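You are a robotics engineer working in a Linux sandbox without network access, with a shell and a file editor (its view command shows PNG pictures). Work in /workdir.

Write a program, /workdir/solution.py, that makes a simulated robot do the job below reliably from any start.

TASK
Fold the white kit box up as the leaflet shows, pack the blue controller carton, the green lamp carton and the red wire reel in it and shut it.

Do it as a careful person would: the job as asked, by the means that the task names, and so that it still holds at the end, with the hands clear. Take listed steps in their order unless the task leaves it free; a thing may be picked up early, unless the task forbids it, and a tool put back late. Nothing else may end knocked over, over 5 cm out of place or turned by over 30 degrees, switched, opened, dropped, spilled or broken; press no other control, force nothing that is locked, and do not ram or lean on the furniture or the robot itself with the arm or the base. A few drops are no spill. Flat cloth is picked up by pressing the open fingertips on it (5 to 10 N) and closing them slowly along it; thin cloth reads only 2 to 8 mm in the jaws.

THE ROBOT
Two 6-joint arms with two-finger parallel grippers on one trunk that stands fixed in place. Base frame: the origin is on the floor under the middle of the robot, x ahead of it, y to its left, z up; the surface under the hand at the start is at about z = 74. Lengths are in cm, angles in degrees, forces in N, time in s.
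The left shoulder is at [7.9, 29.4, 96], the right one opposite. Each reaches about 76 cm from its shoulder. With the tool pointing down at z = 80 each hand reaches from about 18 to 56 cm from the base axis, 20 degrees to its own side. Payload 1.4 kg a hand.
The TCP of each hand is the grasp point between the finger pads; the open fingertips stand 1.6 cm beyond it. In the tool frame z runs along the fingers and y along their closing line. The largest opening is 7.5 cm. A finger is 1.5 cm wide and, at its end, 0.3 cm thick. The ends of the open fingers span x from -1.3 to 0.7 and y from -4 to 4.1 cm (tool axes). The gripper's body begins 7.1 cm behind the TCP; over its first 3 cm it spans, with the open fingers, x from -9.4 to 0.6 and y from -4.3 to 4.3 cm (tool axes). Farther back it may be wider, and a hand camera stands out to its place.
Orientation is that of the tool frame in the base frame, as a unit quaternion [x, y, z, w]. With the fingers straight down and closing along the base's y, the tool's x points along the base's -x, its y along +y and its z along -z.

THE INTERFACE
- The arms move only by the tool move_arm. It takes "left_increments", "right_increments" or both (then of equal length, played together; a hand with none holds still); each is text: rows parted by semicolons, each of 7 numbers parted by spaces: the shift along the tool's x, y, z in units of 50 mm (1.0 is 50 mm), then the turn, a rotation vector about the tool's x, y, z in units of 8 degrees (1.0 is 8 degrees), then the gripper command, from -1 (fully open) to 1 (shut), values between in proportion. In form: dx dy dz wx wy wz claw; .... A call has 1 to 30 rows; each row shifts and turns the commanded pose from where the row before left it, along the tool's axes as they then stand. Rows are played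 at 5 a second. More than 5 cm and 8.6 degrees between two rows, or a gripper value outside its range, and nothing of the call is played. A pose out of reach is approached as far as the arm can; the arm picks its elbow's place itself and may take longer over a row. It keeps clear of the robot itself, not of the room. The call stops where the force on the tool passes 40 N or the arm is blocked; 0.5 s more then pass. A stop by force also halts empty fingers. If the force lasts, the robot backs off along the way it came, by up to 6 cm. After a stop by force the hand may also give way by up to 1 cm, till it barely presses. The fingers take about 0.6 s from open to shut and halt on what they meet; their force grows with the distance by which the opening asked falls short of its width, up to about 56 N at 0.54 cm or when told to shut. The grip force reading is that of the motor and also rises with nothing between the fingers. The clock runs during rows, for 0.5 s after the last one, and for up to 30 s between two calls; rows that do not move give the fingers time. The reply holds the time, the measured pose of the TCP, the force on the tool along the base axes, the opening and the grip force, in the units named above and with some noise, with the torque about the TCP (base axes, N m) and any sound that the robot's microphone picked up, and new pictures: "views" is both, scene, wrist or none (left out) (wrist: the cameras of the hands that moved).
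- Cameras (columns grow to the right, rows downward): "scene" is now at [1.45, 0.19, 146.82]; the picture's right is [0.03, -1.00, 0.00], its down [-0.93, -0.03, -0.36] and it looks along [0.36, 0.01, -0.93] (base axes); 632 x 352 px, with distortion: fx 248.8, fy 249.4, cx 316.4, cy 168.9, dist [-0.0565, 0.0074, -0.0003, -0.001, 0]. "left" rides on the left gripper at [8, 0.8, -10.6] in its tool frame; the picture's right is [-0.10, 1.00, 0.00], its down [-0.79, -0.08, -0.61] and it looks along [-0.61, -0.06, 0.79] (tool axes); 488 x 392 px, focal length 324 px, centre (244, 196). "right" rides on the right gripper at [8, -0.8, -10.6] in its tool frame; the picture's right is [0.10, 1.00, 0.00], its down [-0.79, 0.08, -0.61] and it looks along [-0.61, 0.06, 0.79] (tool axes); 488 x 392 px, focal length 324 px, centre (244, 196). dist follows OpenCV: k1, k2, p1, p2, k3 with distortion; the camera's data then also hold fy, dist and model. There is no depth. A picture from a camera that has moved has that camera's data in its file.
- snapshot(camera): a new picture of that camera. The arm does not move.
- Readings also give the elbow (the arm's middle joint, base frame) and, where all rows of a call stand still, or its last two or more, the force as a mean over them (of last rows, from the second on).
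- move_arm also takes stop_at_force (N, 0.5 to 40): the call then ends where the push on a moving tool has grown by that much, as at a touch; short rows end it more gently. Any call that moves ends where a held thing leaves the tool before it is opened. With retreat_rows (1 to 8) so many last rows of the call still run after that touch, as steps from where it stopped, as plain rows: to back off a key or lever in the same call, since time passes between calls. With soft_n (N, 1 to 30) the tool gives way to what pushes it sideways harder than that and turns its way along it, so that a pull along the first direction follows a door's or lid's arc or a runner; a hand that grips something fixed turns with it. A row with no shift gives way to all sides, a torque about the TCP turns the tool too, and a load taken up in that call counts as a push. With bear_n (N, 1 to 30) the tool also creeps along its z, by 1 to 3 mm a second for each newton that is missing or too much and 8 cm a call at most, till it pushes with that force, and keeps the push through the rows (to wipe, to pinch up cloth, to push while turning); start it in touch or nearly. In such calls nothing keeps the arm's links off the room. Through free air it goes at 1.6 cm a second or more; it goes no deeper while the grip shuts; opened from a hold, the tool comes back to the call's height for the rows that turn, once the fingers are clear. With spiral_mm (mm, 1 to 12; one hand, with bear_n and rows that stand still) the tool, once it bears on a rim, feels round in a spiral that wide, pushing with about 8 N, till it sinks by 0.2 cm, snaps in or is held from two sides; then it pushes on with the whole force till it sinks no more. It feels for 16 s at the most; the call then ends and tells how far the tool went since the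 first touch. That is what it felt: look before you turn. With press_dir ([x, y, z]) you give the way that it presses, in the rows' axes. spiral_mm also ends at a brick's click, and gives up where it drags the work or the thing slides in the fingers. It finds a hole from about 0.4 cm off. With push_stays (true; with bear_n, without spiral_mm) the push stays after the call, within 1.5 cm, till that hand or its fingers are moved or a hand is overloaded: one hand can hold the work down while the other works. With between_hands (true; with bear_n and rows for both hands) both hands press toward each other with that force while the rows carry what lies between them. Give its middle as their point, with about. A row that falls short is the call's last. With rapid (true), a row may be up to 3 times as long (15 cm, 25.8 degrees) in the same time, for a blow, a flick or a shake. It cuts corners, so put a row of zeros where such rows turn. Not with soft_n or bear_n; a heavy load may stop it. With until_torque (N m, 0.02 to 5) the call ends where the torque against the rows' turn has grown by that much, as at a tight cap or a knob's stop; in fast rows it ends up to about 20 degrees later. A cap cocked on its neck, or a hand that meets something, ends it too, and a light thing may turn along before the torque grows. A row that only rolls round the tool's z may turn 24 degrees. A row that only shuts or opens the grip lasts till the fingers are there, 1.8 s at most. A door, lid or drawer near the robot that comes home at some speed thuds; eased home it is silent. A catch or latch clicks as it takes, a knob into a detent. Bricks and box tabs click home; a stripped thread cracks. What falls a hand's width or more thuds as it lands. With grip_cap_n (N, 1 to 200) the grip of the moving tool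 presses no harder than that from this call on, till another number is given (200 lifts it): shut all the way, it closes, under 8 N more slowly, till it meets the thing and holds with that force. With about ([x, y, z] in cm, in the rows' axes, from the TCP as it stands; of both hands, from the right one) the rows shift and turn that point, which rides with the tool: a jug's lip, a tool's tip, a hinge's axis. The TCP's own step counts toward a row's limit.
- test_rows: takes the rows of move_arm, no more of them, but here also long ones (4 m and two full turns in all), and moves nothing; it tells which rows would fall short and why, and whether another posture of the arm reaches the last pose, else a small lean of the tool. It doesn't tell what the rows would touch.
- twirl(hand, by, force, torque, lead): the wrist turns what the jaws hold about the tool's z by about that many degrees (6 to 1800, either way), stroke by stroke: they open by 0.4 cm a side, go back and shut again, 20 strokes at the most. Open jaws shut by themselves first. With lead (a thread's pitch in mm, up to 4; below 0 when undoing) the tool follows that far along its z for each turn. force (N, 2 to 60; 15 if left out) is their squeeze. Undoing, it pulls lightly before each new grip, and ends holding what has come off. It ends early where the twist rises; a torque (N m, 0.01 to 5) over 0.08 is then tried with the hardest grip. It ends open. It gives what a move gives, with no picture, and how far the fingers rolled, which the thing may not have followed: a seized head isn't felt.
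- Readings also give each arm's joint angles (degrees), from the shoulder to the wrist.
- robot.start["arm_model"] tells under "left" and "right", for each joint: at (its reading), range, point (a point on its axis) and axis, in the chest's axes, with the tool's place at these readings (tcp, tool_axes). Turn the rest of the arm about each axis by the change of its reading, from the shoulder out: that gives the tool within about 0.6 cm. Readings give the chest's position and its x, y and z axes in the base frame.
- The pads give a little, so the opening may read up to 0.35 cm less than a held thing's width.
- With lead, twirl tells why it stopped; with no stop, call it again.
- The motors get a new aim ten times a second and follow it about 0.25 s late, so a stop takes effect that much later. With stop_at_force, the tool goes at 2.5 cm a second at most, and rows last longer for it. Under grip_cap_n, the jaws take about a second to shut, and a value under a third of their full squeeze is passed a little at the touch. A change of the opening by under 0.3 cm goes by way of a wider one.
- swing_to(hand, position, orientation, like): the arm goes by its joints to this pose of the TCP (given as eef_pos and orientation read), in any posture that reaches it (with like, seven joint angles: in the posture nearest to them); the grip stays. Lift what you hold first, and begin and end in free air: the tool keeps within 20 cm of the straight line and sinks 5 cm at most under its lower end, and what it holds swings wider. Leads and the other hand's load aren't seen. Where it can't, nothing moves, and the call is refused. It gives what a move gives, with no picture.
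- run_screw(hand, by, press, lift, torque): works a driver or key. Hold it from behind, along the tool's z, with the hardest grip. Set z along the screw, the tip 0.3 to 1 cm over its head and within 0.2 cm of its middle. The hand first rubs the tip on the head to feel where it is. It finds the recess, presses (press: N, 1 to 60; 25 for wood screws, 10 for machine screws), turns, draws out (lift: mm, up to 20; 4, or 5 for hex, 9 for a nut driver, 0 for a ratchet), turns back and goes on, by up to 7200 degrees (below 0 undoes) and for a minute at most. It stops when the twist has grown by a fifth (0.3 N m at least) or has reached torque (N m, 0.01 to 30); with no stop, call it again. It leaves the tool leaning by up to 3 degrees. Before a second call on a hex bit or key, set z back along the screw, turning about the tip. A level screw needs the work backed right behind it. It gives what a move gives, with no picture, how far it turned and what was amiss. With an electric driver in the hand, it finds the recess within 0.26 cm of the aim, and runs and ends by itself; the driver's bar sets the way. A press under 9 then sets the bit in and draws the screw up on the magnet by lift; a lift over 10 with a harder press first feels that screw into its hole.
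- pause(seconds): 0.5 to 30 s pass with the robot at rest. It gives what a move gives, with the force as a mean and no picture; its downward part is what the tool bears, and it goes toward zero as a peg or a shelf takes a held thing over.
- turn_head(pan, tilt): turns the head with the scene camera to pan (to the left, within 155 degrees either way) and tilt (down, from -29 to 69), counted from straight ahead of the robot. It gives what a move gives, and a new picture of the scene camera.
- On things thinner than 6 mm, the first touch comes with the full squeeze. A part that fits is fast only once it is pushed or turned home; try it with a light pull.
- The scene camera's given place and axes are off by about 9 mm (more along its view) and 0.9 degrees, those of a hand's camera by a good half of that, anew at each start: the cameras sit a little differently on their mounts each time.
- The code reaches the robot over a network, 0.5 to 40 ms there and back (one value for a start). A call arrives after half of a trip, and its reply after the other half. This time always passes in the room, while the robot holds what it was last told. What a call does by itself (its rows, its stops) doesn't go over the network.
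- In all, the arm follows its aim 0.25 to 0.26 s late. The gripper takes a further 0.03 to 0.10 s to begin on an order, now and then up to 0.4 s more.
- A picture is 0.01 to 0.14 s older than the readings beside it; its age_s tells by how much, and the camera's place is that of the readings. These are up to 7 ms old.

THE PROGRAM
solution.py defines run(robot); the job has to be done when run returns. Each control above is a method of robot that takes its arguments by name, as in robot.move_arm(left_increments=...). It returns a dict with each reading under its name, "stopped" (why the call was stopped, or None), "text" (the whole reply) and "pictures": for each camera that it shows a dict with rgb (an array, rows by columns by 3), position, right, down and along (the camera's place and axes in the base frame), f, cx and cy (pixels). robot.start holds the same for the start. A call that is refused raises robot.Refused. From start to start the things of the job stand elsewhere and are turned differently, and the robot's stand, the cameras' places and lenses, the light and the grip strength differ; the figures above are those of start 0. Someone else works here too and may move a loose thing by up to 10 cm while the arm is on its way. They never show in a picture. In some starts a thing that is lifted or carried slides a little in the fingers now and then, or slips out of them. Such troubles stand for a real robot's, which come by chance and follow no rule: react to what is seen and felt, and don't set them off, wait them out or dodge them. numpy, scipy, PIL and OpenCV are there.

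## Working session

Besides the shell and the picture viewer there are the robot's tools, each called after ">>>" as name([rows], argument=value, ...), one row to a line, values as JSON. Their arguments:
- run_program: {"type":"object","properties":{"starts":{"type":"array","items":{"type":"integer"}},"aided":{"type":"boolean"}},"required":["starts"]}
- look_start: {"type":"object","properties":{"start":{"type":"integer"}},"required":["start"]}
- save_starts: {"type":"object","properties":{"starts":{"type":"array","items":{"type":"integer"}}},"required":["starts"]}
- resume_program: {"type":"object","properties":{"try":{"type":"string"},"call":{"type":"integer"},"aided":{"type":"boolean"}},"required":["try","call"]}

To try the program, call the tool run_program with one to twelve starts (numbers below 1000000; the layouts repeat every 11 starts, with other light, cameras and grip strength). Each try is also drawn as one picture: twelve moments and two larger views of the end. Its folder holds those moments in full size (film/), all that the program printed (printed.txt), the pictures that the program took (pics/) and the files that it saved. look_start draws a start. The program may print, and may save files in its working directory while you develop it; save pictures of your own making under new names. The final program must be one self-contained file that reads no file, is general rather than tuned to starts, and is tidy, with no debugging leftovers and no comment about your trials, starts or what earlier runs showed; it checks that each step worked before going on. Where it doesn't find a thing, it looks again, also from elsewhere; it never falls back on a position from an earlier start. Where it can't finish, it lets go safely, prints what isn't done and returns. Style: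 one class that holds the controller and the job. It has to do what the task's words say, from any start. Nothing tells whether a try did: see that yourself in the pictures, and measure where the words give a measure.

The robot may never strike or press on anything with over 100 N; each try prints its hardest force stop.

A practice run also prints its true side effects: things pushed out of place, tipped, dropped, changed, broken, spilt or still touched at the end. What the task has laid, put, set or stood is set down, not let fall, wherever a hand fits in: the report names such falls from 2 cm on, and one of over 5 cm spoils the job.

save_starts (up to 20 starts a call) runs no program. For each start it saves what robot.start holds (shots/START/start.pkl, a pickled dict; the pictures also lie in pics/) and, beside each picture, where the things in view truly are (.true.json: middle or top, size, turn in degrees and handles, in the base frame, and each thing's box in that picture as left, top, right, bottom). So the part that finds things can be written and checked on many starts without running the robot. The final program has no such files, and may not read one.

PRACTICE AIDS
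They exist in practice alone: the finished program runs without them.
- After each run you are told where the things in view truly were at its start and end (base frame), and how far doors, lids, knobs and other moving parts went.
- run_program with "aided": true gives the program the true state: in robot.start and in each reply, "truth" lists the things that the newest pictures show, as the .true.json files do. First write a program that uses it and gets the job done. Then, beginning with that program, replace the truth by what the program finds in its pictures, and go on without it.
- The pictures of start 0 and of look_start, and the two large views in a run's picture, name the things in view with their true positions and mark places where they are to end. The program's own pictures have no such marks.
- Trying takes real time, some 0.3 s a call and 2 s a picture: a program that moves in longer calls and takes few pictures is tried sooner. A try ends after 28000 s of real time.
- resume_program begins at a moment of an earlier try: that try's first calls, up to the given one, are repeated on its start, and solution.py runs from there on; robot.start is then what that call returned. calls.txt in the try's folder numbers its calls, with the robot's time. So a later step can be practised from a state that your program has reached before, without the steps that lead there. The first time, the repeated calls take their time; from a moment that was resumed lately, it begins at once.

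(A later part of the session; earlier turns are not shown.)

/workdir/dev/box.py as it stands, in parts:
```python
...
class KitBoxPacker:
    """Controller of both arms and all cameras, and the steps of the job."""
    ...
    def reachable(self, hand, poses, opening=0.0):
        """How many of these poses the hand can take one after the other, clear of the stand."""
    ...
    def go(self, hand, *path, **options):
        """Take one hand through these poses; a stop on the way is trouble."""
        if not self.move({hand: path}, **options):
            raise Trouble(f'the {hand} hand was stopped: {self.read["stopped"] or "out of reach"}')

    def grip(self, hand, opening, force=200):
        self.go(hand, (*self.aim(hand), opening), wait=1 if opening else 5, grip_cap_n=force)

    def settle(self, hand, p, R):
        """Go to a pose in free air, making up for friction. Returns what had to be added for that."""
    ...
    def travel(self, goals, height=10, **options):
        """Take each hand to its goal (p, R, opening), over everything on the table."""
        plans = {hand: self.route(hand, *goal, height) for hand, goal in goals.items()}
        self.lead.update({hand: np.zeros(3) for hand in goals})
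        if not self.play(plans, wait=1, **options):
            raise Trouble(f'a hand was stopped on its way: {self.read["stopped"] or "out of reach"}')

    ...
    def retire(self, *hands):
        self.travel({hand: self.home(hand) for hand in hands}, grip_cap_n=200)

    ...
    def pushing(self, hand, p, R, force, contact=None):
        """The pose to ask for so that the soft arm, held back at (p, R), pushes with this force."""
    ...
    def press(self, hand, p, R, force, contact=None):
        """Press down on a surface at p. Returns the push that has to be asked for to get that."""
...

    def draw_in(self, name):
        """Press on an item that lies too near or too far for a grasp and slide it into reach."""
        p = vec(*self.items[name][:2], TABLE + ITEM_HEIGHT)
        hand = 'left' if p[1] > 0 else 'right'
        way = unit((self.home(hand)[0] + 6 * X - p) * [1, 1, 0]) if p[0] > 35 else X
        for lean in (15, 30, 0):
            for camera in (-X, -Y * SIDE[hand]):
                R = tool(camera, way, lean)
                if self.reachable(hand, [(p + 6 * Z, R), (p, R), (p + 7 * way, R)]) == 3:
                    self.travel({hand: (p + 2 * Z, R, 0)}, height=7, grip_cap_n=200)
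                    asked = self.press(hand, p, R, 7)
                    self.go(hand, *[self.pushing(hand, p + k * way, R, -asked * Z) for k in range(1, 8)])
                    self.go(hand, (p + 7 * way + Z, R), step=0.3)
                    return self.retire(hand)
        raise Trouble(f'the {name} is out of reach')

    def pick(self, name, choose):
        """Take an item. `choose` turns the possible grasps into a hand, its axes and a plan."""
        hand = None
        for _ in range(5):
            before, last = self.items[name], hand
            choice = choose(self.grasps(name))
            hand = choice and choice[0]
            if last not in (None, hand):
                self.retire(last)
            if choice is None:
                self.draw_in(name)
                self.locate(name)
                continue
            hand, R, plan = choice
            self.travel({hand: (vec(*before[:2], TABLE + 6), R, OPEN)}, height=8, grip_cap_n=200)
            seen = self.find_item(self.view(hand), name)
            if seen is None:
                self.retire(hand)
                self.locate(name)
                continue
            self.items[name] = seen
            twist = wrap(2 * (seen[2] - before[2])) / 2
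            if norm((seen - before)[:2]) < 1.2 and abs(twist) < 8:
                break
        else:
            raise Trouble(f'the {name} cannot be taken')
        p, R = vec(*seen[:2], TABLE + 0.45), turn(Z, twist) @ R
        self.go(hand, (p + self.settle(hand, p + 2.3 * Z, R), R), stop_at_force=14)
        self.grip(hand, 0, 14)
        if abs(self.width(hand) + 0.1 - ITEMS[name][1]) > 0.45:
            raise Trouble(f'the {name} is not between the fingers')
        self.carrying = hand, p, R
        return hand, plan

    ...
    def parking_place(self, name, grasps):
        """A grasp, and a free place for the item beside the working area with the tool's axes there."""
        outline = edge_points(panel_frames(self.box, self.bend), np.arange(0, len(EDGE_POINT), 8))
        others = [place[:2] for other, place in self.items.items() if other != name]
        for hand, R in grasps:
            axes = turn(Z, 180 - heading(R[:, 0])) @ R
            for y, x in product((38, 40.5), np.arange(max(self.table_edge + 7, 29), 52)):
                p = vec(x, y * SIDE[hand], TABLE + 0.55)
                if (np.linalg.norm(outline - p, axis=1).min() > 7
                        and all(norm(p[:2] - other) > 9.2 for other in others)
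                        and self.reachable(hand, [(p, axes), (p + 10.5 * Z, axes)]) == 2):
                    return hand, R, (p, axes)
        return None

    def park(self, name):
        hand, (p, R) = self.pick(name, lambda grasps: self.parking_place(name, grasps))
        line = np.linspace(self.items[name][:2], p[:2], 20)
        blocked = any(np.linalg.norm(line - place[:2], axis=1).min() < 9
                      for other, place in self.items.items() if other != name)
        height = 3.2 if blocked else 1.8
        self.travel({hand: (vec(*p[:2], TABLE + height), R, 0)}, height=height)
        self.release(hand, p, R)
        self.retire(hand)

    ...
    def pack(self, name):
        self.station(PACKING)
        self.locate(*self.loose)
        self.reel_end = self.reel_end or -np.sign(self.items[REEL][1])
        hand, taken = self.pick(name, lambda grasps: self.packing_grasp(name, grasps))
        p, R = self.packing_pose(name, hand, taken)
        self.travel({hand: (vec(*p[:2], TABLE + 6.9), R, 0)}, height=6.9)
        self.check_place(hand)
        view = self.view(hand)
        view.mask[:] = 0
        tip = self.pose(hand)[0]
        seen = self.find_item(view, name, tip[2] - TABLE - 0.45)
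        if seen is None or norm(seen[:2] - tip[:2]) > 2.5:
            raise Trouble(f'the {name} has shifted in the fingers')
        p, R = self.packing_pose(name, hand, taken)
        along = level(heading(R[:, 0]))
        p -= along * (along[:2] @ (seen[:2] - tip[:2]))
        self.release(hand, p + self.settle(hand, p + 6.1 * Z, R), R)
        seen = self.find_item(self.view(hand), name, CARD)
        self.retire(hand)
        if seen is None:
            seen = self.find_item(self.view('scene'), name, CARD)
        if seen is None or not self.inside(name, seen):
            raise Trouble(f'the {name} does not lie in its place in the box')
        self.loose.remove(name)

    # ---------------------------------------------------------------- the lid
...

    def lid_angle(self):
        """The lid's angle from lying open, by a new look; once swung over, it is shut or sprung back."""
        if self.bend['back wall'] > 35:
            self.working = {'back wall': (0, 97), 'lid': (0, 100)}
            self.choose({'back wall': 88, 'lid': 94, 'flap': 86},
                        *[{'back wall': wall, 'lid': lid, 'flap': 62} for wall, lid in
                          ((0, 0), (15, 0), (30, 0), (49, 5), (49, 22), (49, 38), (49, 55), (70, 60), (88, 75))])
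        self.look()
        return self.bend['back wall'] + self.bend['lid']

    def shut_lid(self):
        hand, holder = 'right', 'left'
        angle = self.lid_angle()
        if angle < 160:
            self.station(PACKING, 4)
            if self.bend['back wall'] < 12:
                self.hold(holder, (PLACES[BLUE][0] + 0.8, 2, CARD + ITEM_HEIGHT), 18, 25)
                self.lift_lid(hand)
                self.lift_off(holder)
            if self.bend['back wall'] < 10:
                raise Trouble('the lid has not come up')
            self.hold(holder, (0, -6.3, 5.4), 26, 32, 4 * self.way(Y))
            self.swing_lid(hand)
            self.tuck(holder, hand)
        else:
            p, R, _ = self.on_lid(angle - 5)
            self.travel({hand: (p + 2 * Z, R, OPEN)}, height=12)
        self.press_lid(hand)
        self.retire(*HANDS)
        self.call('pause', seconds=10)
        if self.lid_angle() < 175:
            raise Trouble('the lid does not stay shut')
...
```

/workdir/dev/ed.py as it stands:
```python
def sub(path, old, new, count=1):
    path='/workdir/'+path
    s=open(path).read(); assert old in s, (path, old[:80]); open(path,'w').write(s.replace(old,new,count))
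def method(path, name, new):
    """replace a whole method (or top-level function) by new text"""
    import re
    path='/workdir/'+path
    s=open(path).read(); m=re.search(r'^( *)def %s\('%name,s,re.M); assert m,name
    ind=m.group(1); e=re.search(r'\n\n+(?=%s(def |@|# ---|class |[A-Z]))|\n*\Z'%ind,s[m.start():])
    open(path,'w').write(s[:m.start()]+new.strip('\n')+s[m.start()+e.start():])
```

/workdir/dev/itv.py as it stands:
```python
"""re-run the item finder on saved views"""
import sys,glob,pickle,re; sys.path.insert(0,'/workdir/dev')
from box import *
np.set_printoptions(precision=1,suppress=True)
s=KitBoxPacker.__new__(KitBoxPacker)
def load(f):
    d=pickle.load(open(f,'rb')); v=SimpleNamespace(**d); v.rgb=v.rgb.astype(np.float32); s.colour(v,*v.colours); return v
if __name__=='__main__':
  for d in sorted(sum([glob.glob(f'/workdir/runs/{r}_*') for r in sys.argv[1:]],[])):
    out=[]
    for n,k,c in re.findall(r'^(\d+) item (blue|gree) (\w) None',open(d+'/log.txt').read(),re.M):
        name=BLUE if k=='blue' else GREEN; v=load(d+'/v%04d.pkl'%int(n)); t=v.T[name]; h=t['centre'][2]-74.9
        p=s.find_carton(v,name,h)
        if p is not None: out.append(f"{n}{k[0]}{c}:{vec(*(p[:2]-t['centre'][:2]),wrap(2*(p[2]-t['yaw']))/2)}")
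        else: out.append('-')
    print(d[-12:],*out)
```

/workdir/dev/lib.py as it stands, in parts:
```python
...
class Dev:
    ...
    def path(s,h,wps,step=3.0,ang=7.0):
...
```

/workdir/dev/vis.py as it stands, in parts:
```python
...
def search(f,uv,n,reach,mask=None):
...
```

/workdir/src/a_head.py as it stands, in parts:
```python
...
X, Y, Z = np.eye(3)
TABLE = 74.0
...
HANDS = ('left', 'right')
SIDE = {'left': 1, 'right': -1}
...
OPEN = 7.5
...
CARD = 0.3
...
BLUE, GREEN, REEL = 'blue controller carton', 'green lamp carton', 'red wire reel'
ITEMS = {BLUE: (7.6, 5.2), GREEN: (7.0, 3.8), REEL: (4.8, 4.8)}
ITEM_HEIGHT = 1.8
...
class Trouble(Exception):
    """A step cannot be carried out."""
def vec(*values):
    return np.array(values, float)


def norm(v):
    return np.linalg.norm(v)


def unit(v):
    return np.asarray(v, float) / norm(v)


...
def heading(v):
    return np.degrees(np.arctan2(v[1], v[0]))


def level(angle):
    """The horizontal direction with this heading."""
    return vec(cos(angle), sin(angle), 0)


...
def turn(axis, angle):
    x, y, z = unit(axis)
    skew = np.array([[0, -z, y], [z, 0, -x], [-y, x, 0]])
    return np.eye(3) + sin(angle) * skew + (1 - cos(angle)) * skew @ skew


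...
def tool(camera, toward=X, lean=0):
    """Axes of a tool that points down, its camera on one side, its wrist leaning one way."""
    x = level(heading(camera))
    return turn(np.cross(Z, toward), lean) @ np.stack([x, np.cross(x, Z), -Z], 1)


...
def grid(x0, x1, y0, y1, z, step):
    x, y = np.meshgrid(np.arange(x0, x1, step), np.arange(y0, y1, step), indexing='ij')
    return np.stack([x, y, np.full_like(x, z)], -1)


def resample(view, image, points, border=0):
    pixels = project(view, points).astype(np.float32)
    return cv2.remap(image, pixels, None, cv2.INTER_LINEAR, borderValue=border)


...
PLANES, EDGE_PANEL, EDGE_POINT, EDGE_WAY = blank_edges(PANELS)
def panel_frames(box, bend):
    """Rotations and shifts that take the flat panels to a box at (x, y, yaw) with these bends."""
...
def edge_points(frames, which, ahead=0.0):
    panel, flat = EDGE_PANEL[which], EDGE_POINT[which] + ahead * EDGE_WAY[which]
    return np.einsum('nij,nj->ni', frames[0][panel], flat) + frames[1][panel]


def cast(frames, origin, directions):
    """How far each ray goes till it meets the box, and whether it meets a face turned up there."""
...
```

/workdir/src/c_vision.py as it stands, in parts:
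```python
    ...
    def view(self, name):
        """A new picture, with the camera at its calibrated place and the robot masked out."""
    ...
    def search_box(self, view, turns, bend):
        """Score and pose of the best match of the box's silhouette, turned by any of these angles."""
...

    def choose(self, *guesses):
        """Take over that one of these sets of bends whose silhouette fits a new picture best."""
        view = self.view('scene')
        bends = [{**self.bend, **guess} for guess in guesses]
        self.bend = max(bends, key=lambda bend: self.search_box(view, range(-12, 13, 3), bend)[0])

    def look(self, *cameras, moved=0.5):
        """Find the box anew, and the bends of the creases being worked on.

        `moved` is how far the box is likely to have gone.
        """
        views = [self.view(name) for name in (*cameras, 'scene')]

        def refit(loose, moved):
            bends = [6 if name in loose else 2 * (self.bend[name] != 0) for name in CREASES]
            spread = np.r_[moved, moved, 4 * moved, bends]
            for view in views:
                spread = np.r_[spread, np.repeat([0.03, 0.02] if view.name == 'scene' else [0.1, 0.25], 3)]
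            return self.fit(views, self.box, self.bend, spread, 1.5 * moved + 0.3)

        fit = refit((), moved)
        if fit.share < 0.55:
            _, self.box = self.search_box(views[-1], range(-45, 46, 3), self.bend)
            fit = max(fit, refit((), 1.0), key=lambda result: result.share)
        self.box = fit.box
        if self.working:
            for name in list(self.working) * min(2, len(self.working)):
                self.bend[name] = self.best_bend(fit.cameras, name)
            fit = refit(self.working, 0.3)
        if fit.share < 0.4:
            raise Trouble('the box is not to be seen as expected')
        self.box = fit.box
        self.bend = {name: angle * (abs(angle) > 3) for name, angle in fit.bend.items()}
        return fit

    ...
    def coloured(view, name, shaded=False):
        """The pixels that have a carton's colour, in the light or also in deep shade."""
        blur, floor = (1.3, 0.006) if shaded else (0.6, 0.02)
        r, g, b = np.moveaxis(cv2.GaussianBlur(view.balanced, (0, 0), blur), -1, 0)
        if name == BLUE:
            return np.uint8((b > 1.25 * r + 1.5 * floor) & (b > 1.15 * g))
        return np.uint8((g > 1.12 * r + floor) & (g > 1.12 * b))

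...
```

View /workdir/tmp/a.png

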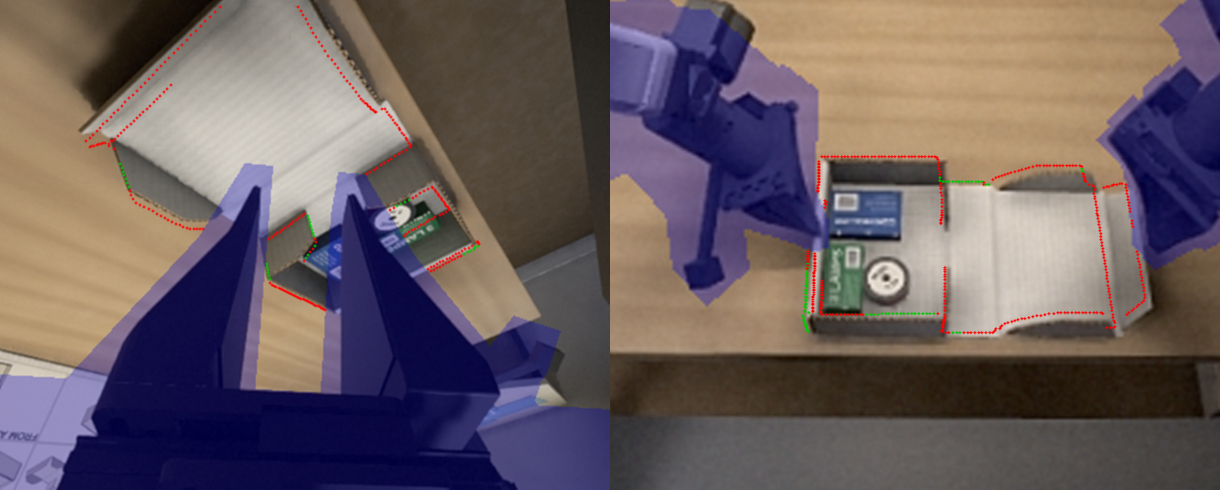

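```bash
cd /workdir; cat > /tmp/e5.py <<'E'
import sys; sys.path.insert(0,'/workdir/dev')
from ed import *
s=open('/workdir/src/c_vision.py').read()
a=s.index('    def choose('); b=s.index('    def look(')
open('/workdir/src/c_vision.py','w').write(s[:a]+s[b:])
method('src/h_lid.py','lid_angle','''
    def lid_angle(self):
        """The lid's angle from lying open, by a new look; once swung over, it is shut or sprung back."""
        if self.bend['back wall'] > 35:
            view, (x, y, _) = self.view('scene'), self.box
            around = grid(x - 9, x + 12, y - 14, y + 14, TABLE + ITEM_HEIGHT, 0.5)
            if resample(view, self.coloured(view, BLUE), around).sum() < 12:
                self.bend.update({'back wall': 88, 'lid': 94, 'flap': 86})
            else:
                guesses = [{**self.bend, 'back wall': wall, 'lid': lid, 'flap': 62}
                           for wall, lid in ((0, 0), (20, 0), (49, 5), (49, 22), (49, 38), (49, 55))]
                self.bend = max(guesses, key=lambda bend: self.search_box(view, range(-12, 13, 3), bend)[0])
            self.working = {'back wall': (0, 97), 'lid': (0, 100)}
        self.look()
        return self.bend['back wall'] + self.bend['lid']
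''')
sub('src/h_lid.py',"if self.bend['back wall'] < 10:","if self.bend['back wall'] < 8:")
method('src/d_items.py','grasps','''
    def obstacles(self, name):
        """Points on the box's edges and on the upper edges of all items but this one."""
        points = [edge_points(panel_frames(self.box, self.bend), np.arange(len(EDGE_POINT)))]
        circle = np.array([level(angle) for angle in range(0, 360, 9)])
        for other, (x, y, yaw) in self.items.items():
            if other != name:
                rim = circle if other == REEL else circle / abs(circle).max(1, keepdims=True)
                points.append((rim * vec(*ITEMS[other], 0) / 2) @ turn(Z, yaw).T + (x, y, TABLE + ITEM_HEIGHT))
        return np.vstack(points)

    def room_for_fingers(self, name, p, R, opening):
        """Whether the fingers can come down to this pose at an item without meeting anything else."""
        x, y, z = ((self.obstacles(name) - p) @ R).T
        return not ((z < -0.4) & (z - 0.8 < x) & (x < 1.1) & (abs(y) < opening / 2 + 0.5 - 0.18 * z)).any()

    def room_for_item(self, name, place):
        """Whether an item can lie at this place, on the table and clear of walls and other items."""
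        x, y, z = ((self.obstacles(name) - (*place[:2], TABLE)) @ turn(Z, place[2])).T
        return (place[0] > self.table_edge + 1 and abs(place[1]) < max(40, abs(self.items[name][1]))
                and not ((z > 1) & (abs(x) < ITEMS[name][0] / 2) & (abs(y) < ITEMS[name][1] / 2)).any())

    def ground(self, place):
        """The point under an item: on the table, or on the card if it lies on the box."""
        p = vec(*place[:2], TABLE)
        depth, _ = cast(panel_frames(self.box, self.bend), p + Z, -Z[None])
        return p + CARD * Z * (depth[0] < 1)

    def grasps(self, name, place):
        """The hands and axes that can take an item across its width, the most upright first."""
        p, yaw = self.ground(place) + 0.45 * Z, place[2]
        for lean in (0, 8, -8, 16, -16):
            for hand in sorted(HANDS, key=lambda hand: -SIDE[hand] * p[1]):
                inward = unit((self.arm[hand].point[0] - p) * [1, 1, 0])
                ways = [inward, -X, Y, -Y] if name == REEL else [level(yaw), -level(yaw)]
                for camera in sorted(ways, key=lambda way: -way @ inward):
                    R = tool(camera, camera, lean)
                    if (self.room_for_fingers(name, p, R, ITEMS[name][1] + 1.2)
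                            and self.reachable(hand, [(p + z * Z, R) for z in (4.5, 0, 7.5)], OPEN) == 3):
                        yield hand, R
''')
method('src/d_items.py','draw_in','''
    def draw_in(self, name):
        """Press on an item that cannot be grasped where it lies, and slide it to where it can."""
        place = self.items[name]
        p = self.ground(place) + ITEM_HEIGHT * Z
        hand = 'left' if p[1] > 0 else 'right'
        for length, angle in product((3, 5, 7, 10), sorted(range(-180, 180, 30), key=abs)):
            way = level(angle) * (1 if p[0] < 35 else -1)
            if not (all(self.room_for_item(name, place + k * way) for k in range(2, length + 2))
                    and all(any(self.grasps(name, place + k * way)) for k in (length - 1.5, length))):
                continue
            for lean, camera in product((15, 30, 0), (-X, -Y * SIDE[hand], Y * SIDE[hand])):
                R = tool(camera, way, lean)
                poses = (p + 6 * Z, R), (p, R), (p + length * way, R)
                if self.reachable(hand, poses) == 3 and all(self.room_for_fingers(name, *at, 0) for at in poses):
                    self.travel({hand: (p + 2 * Z, R, 0)}, height=8, grip_cap_n=200)
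                    push = -self.press(hand, p, R, 7) * Z
                    self.go(hand, *[self.pushing(hand, p + k * way, R, push) for k in np.arange(length) + 1.5])
                    self.go(hand, (p + length * way + Z, R), step=0.3)
                    return self.retire(hand)
        raise Trouble(f'the {name} is out of reach')
''')
sub('src/d_items.py',"choice = choose(self.grasps(name))","choice = choose(self.grasps(name, before))")
sub('src/d_items.py',"(vec(*before[:2], TABLE + 6), R, OPEN)}","(vec(*before[:2], TABLE + 6.5), R, OPEN)}")
sub('src/d_items.py','''        p, R = vec(*seen[:2], TABLE + 0.45), turn(Z, twist) @ R
        self.go(hand, (p + self.settle(hand, p + 2.3 * Z, R), R), stop_at_force=14)
''','''        p, R = self.ground(seen) + 0.45 * Z, turn(Z, twist) @ R
        above = p + 2.3 * Z
        if not self.room_for_fingers(name, p, R, OPEN + 1):
            above = p + 5.8 * Z
            self.grip(hand, ITEMS[name][1] + 1.2)
        self.go(hand, (p + self.settle(hand, above, R), R), stop_at_force=14)
''')
sub('src/d_items.py','''        outline = edge_points(panel_frames(self.box, self.bend), np.arange(0, len(EDGE_POINT), 8))
        others = [place[:2] for other, place in self.items.items() if other != name]
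''','''        obstacles = self.obstacles(name)
''')
sub('src/d_items.py','''                if (np.linalg.norm(outline - p, axis=1).min() > 7
                        and all(norm(p[:2] - other) > 9.2 for other in others)
''','''                if (np.linalg.norm(obstacles - p, axis=1).min() > 5.8
''')
sub('src/d_items.py','''        line = np.linspace(self.items[name][:2], p[:2], 20)
        blocked = any(np.linalg.norm(line - place[:2], axis=1).min() < 9
                      for other, place in self.items.items() if other != name)
        height = 3.2 if blocked else 1.8
''','''        line, obstacles = np.linspace(self.items[name][:2], p[:2], 20), self.obstacles(name)
        passed = np.linalg.norm(obstacles[:, None, :2] - line, axis=2).min(1) < 7
        height = obstacles[passed, 2].max(initial=TABLE + CARD) - TABLE + 1.5
''')
sub('src/g_pack.py',"        self.loose.remove(name)\n","        self.items[name] = seen\n        self.loose.remove(name)\n")
sub('src/g_pack.py',"""        self.travel({hand: (vec(*p[:2], TABLE + 6.9), R, 0)}, height=6.9)""","""        self.travel({hand: (vec(*p[:2], TABLE + 6.9), R, 0)}, height=6.9)""")
E
python3 /tmp/e5.py; python3 dev/build.py; sed -n '/^def cast/,/^def /p' src/a_head.py; sed -n '/^def resample/,/^def /p' src/a_head.py; cat > /tmp/c.py <<'E'
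import sys,glob,pickle,re,time; sys.path.insert(0,'/workdir/dev')
from box import *
from itv import load
np.set_printoptions(precision=1,suppress=True)
def ck(r,m):
    n=int(re.search(r'^(\d+) MARK %d '%m,open(f'runs/{r}/log.txt').read(),re.M).group(1))
    s=KitBoxPacker.__new__(KitBoxPacker); s.__dict__.update(pickle.load(open(f'runs/{r}/ck{n:04d}.pkl','rb'))); return s
for r,n in (('074_start22',969),('074_start23',976),('074_start23',1007),('074_start23',1013),('074_start16',863),('074_start21',968),('074_start24',1002),('074_start25',938),('073_start15',989),('073_start28',968),('073_start30',1014),('072_start3',902)):
    s=ck(r,12); v=load(f'runs/{r}/v{n:04d}.pkl'); x,y,_=v.box
    print(round(resample(v,s.coloured(v,BLUE),grid(x-9,x+12,y-14,y+14,TABLE+1.8,0.5)).sum()),end=' ')
print()
s=ck('074_start25',9); s.box=vec(35.5,1.5,-180)
class Done(Exception): pass
def trav(goals,**k):
    (h,(p,R,o)),=goals.items(); raise Done(h,sys._getframe(1).f_locals['length'],sys._getframe(1).f_locals['way'])
s.travel=trav
for name,place in [(BLUE,(35.5,1.5,20)),(BLUE,(35.5,4.3,0)),(BLUE,(39.5,2,60)),(BLUE,(35.5,11.3,0)),(BLUE,(35.5,12.5,90)),(BLUE,(41,12,40)),(GREEN,(35,-15,0)),(GREEN,(41,-15,90)),(GREEN,(35,-23,0)),(GREEN,(35,-8,30)),(GREEN,(35,-28,10)),(REEL,(30,-15,0)),(REEL,(30,-1,0)),(GREEN,(19,-33.8,77)),(BLUE,(22,1,74)),(REEL,(62,-5,0)),(BLUE,(22.4,28.5,31))]:
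    old=s.items[name]; s.items[name]=place=vec(*place); t=time.time(); b=s.box
    if place[0]<23 and abs(place[1])<10: s.box=vec(45,12,-180)
    g=next(s.grasps(name,place),None)
    if g: r=g[0],round(heading(g[1][:,0])),s.ground(place)[2]
    else:
        try: s.draw_in(name)
        except (Done,Trouble) as e: r='draw',e.args
    print(name[:4],place,r,'%.1fs'%(time.time()-t)); s.items[name]=old; s.box=b
print(s.table_edge)
E
python3 /tmp/c.py
```

```text
def cast(frames, origin, directions):
    """How far each ray goes till it meets the box, and whether it meets a face turned up there."""
    depth, lit = np.full(len(directions), 1e4), np.zeros(len(directions), bool)
    for index, (R, t, (normals, offsets)) in enumerate(zip(*frames, PLANES)):
        start, way = (origin - t) @ R, directions @ R
        slope = way @ normals.T + 1e-12
        reach = (offsets - normals @ start) / slope
        entries = np.where(slope < 0, reach, -1e4)
        entry, plane = entries.max(1), entries.argmax(1)
        hit = (entry < np.where(slope > 0, reach, 1e4).min(1)) & (entry < depth) & (entry > 0)
        face = (plane >= len(offsets) - 2) & (normals[plane] @ R[2] > 0.6)
        if index == 0:
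            x, y, _ = (start + entry[:, None] * way).T
            face &= ~((SLOT[0] < abs(x)) & (abs(x) < SLOT[1]) & (SLOT[2] < y) & (y < SLOT[3]))
        depth[hit], lit[hit] = entry[hit], face[hit]
    return depth, lit


def visible_edges(frames, view, which):
def resample(view, image, points, border=0):
    pixels = project(view, points).astype(np.float32)
    return cv2.remap(image, pixels, None, cv2.INTER_LINEAR, borderValue=border)


def rest_after(peak):
153 143 150 154 40 36 36 39 37 38 36 38 
blue [35.5  1.5 20. ] ('left', 20, np.float64(74.3)) 0.0s
blue [35.5  4.3  0. ] ('draw', ('left', 3, array([-0., -1., -0.]))) 0.2s
blue [39.5  2.  60. ] ('draw', ('left', 3, array([-1., -0., -0.]))) 0.1s
blue [35.5 11.3  0. ] ('draw', ('left', 5, array([-0.9,  0.5, -0. ]))) 0.3s
blue [35.5 12.5 90. ] ('right', -90, np.float64(74.0)) 0.0s
blue [41. 12. 40.] ('left', -140, np.float64(74.0)) 0.0s
gree [ 35. -15.   0.] ('right', -180, np.float64(74.3)) 0.0s
gree [ 41. -15.  90.] ('draw', ('right', 3, array([-1., -0., -0.]))) 0.1s
gree [ 35. -23.   0.] ('draw', ('right', 5, array([-0.5,  0.9, -0. ]))) 0.2s
gree [35. -8. 30.] ('right', -150, np.float64(74.3)) 0.0s
gree [ 35. -28.  10.] ('draw', ('right', 3, array([-0.9, -0.5, -0. ]))) 0.1s
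red  [ 30. -15.   0.] ('right', -180, np.float64(74.3)) 0.0s
red  [30. -1.  0.] ('draw', ('right', 3, array([1., 0., 0.]))) 0.1s
gree [ 19.  -33.8  77. ] ('draw', ('the green lamp carton is out of reach',)) 0.1s
blue [22.  1. 74.] ('draw', ('left', 3, array([1., 0., 0.]))) 0.1s
red  [62. -5.  0.] ('draw', ('right', 7, array([-1., -0., -0.]))) 4.4s
blue [22.4 28.5 31. ] ('draw', ('left', 3, array([1., 0., 0.]))) 0.1s
20.5
```

```bash
cd /workdir; ls; ls src dev; wc -l src/*.py; cat solution.py
```

```text
dev
pics
runs
shots
solution.py
src
start0
tmp
dev:
__pycache__
box.py
box_070.py
box_074.py
build.py
cal1.py
cal2.py
cal3.py
cal4.py
cal5.py
dry.py
ed.py
fr.py
fr2.py
harness.py
itv.py
lat.py
lg.py
lib.py
lk.py
mech.py
mont.py
offline.py
ov.py
sheet.py
sum.sh
t1.py
t2.py
top.py
vis.py

src:
a_head.py
b_motion.py
c_vision.py
d_items.py
e_fold.py
f_wall.py
g_pack.py
h_lid.py
y_job.py
  356 src/a_head.py
  262 src/b_motion.py
  382 src/c_vision.py
  197 src/d_items.py
  245 src/e_fold.py
  138 src/f_wall.py
   57 src/g_pack.py
  123 src/h_lid.py
   32 src/y_job.py
 1792 total
import sys; sys.path.insert(0,'/workdir/dev')
from harness import *
def run(robot):
    s=Dev(robot); s.verbose=True; s.watch=list(SH); s.work()
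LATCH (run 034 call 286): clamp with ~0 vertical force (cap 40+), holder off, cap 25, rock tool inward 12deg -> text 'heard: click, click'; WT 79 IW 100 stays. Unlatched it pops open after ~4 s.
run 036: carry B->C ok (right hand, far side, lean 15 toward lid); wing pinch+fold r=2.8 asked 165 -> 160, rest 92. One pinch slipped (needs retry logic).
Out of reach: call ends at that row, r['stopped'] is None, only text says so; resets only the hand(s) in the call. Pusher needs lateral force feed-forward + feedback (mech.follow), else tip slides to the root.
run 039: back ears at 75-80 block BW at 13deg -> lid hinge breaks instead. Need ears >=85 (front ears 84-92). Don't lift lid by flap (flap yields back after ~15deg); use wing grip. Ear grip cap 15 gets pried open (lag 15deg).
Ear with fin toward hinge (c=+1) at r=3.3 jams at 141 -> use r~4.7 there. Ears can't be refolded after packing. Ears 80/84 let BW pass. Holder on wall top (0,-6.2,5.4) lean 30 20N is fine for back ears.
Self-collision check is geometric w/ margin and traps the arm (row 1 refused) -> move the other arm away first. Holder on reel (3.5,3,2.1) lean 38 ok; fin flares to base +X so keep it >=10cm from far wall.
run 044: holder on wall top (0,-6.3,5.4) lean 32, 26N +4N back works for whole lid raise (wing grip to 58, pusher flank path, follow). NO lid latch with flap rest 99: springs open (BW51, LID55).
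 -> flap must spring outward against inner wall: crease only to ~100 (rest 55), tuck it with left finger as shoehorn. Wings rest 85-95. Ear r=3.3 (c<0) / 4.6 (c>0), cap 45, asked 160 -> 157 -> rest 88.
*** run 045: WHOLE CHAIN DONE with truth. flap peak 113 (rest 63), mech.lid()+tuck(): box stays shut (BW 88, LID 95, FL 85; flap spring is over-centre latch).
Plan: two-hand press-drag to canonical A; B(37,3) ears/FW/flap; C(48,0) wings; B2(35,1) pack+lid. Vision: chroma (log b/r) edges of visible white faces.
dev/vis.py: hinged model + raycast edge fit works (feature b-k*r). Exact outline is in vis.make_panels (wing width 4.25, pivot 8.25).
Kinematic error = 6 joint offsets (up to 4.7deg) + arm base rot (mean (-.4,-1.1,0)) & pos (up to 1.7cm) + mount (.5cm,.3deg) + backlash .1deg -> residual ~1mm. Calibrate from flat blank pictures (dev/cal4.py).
Robot plate edge x~16.6 (with margin), top z~83; check is in the READING frame. Fingers (open) must stay x>17, camera x>13. Near items: press-drag outward first.
```

```bash
cd /workdir; cat src/h_lid.py src/y_job.py
```

```text
    # ---------------------------------------------------------------- the lid

    def lift_lid(self, hand):
        """Lift the lid by a wing, which breaks the back wall's crease, and let it sink back."""
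        hinge, out = self.at(0, 6.65, CARD / 2), self.way(Y)

        def wing(angle):
            return hinge + self.way(8.2 * X) + 11.5 * raised(out, angle) + 1.7 * raised(out, angle + 90), tool(out)

        p, R = wing(self.bend['back wall'])
        self.travel({hand: (p + 4.5 * Z, R, 3.5)}, height=9)
        self.go(hand, (p + self.settle(hand, p + 3.3 * Z, R), R), stop_at_force=12)
        self.working['back wall'] = 0, 97
        self.grip(hand, 0, 12)
        self.go(hand, *[wing(angle) for angle in np.linspace(self.bend['back wall'], 58, 8)],
                step=1.2, holding=True)
        self.call('pause', seconds=1.5)
        self.bend['back wall'] = 20
        self.go(hand, *[wing(angle) for angle in np.linspace(58, 24, 4)], step=1.2)
        self.grip(hand, 3)
        self.go(hand, (wing(24)[0] + 4.5 * Z, R), (self.at(6, 24, 16), tool(out + self.way(X), out, 20)))
        self.look(hand)

    def on_lid(self, angle, push=0.0):
        """The pose and the force of the open hand, one fingertip on the lid that stands at this angle.

        From 144 degrees on, the other fingertip backs the back wall against a push on the flap.
        """
        out = self.way(Y)
        normal, lean = raised(out, angle + 90), min(44, 188 - angle)
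        tip = (self.at(0, 6.65, CARD / 2) + 5.1 * raised(out, min(angle, 90))
               + np.interp(angle, [110, 144, 182], [7.5, 6.7, 7.3]) * raised(out, angle) - 0.2 * normal)
        force = (19 / 7 if angle > 90 else 19 / 12) * normal
        force -= max(0, push + force @ out) * out
        return tip + OPEN / 2 * raised(out, -lean), tool(self.way(X), out, lean), force

    def on_flap(self, angle, bend):
        """The pose and the force of a fingertip that keeps the flap bent, clear of the front wall."""
        out = self.way(Y)
        corner = self.at(0, 6.65, 5.25) + 12.25 * raised(out, angle)
        radius, normal = min(3.0, corner[2] - TABLE - 6.4), raised(out, angle + bend + 90)
        p = corner + radius * raised(out, angle + bend) - 0.35 * normal
        return p, tool(self.way(X), -out, 35), 0.3 * max(0, bend - 58) / radius * normal

    def swing_lid(self, hand):
        """Get under the lid, stand the back wall up and bring the lid over the box."""
        hinge, out = self.at(0, 6.65, CARD / 2), self.way(Y)
        R = tool(self.way(X), out, 42)

        def flank(angle, width=0):
            p = hinge + 17.15 * raised(out, angle) + 4 * R[:, 2] - (0.96 + width / 2) * raised(out, 138)
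            return p, R, width

        self.travel({hand: (self.at(0, 30, 12), R, 0)}, height=16, grip_cap_n=200)
        p = flank(18)[0]
        self.go(hand, (p + 5 * out, R), (p, R), step=2)
        self.bend.update({'back wall': 51, 'lid': 50})
        self.go(hand, *[flank(angle) for angle in (30, 40, 50, 58)],
                *[flank(58, width) for width in np.linspace(1, OPEN, 7)], step=1.2)
        self.lead[hand] = np.zeros(3)
        self.follow(hand, *[self.on_lid(angle) for angle in (70, 80, 90, 100, 112, 124, 134)])
        self.steer({hand: self.on_lid(143)}, 0.5, limit=15)

    def tuck(self, hand, pusher):
        """Bend the flap in with one hand, so that it passes inside the front wall as the lid comes down."""
        out = self.way(Y)
        p, R, _ = self.on_flap(148, 15)
        held, axes = self.pose(hand)
        self.go(hand, (held + 0.7 * Z, axes), (self.at(0, -11, 8), R), (self.at(0, -11, 13), R), step=1)
        self.lead[hand] = self.settle(hand, p, R)
        for angle, bend in ((148, 50), (148, 65), (148, 80), (148, 92), (149, 102), (152, 105), (156, 105),
                            (160, 104), (165, 102)):
            goal = self.on_flap(angle, bend)
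            self.steer({hand: goal, pusher: self.on_lid(angle, goal[2] @ out)}, 0.5, limit=15)
        p = self.pose(hand)[0]
        self.move({hand: [(p - 2 * out + 0.5 * Z, R), (self.at(0, -14, 11), R)],
                   pusher: [self.pushing(pusher, *self.on_lid(167))]}, step=1)

    def press_lid(self, hand):
        for angle in (172, 178, 185):
            self.steer({hand: self.on_lid(angle)}, 0.6, limit=17)
        self.call('pause', seconds=3)
        p, R = self.aim(hand)
        self.go(hand, (p + 0.5 * self.way(Y) + 5 * Z, R), step=1)

    def lid_angle(self):
        """The lid's angle from lying open, by a new look; once swung over, it is shut or sprung back."""
        if self.bend['back wall'] > 35:
            view, (x, y, _) = self.view('scene'), self.box
            around = grid(x - 9, x + 12, y - 14, y + 14, TABLE + ITEM_HEIGHT, 0.5)
            if resample(view, self.coloured(view, BLUE), around).sum() < 12:
                self.bend.update({'back wall': 88, 'lid': 94, 'flap': 86})
            else:
                guesses = [{**self.bend, 'back wall': wall, 'lid': lid, 'flap': 62}
                           for wall, lid in ((0, 0), (20, 0), (49, 5), (49, 22), (49, 38), (49, 55))]
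                self.bend = max(guesses, key=lambda bend: self.search_box(view, range(-12, 13, 3), bend)[0])
            self.working = {'back wall': (0, 97), 'lid': (0, 100)}
        self.look()
        return self.bend['back wall'] + self.bend['lid']

    def shut_lid(self):
        hand, holder = 'right', 'left'
        angle = self.lid_angle()
        if angle < 160:
            self.station(PACKING, 4)
            if self.bend['back wall'] < 12:
                self.hold(holder, (PLACES[BLUE][0] + 0.8, 2, CARD + ITEM_HEIGHT), 18, 25)
                self.lift_lid(hand)
                self.lift_off(holder)
            if self.bend['back wall'] < 8:
                raise Trouble('the lid has not come up')
            self.hold(holder, (0, -6.3, 5.4), 26, 32, 4 * self.way(Y))
            self.swing_lid(hand)
            self.tuck(holder, hand)
        else:
            p, R, _ = self.on_lid(angle - 5)
            self.travel({hand: (p + 2 * Z, R, OPEN)}, height=12)
        self.press_lid(hand)
        self.retire(*HANDS)
        self.call('pause', seconds=10)
        if self.lid_angle() < 175:
            raise Trouble('the lid does not stay shut')
    # ---------------------------------------------------------------- the job

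    def prepare(self):
        self.persist(self.survey)
        self.persist(self.calibrate)
        self.persist(self.clear_table)
        self.persist(self.station, self.facing_away())
        self.persist(self.calibrate)

    def steps(self):
        return [('make room', self.prepare),
                ('fold the left side', lambda: self.persist(self.fold_side, 'left')),
                ('fold the right side', lambda: self.persist(self.fold_side, 'right')),
                ('fold the front ears', lambda: self.persist(self.fold_ears, 'front')),
                ('fold the back ears', lambda: self.persist(self.fold_ears, 'back')),
                ('fold the double front wall', lambda: self.persist(self.fold_front)),
                ('fold the flap', lambda: self.persist(self.fold_flap)),
                ('fold the right wing', lambda: self.persist(self.fold_wing, 'right')),
                ('fold the left wing', lambda: self.persist(self.fold_wing, 'left')),
                *[(f'pack the {name}', lambda name=name: self.persist(self.pack, name)) for name in ITEMS],
                ('shut the lid', lambda: self.persist(self.shut_lid))]

    def work(self):
        steps = self.steps()
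        for done, (_, step) in enumerate(steps):
            self.working = {}
            try:
                step()
            except Trouble as trouble:
                print(f'Stopped: {trouble}. Not done: ' + '; '.join(text for text, _ in steps[done:]) + '.')
                return
        print('The kit box is folded, packed and shut.')
```

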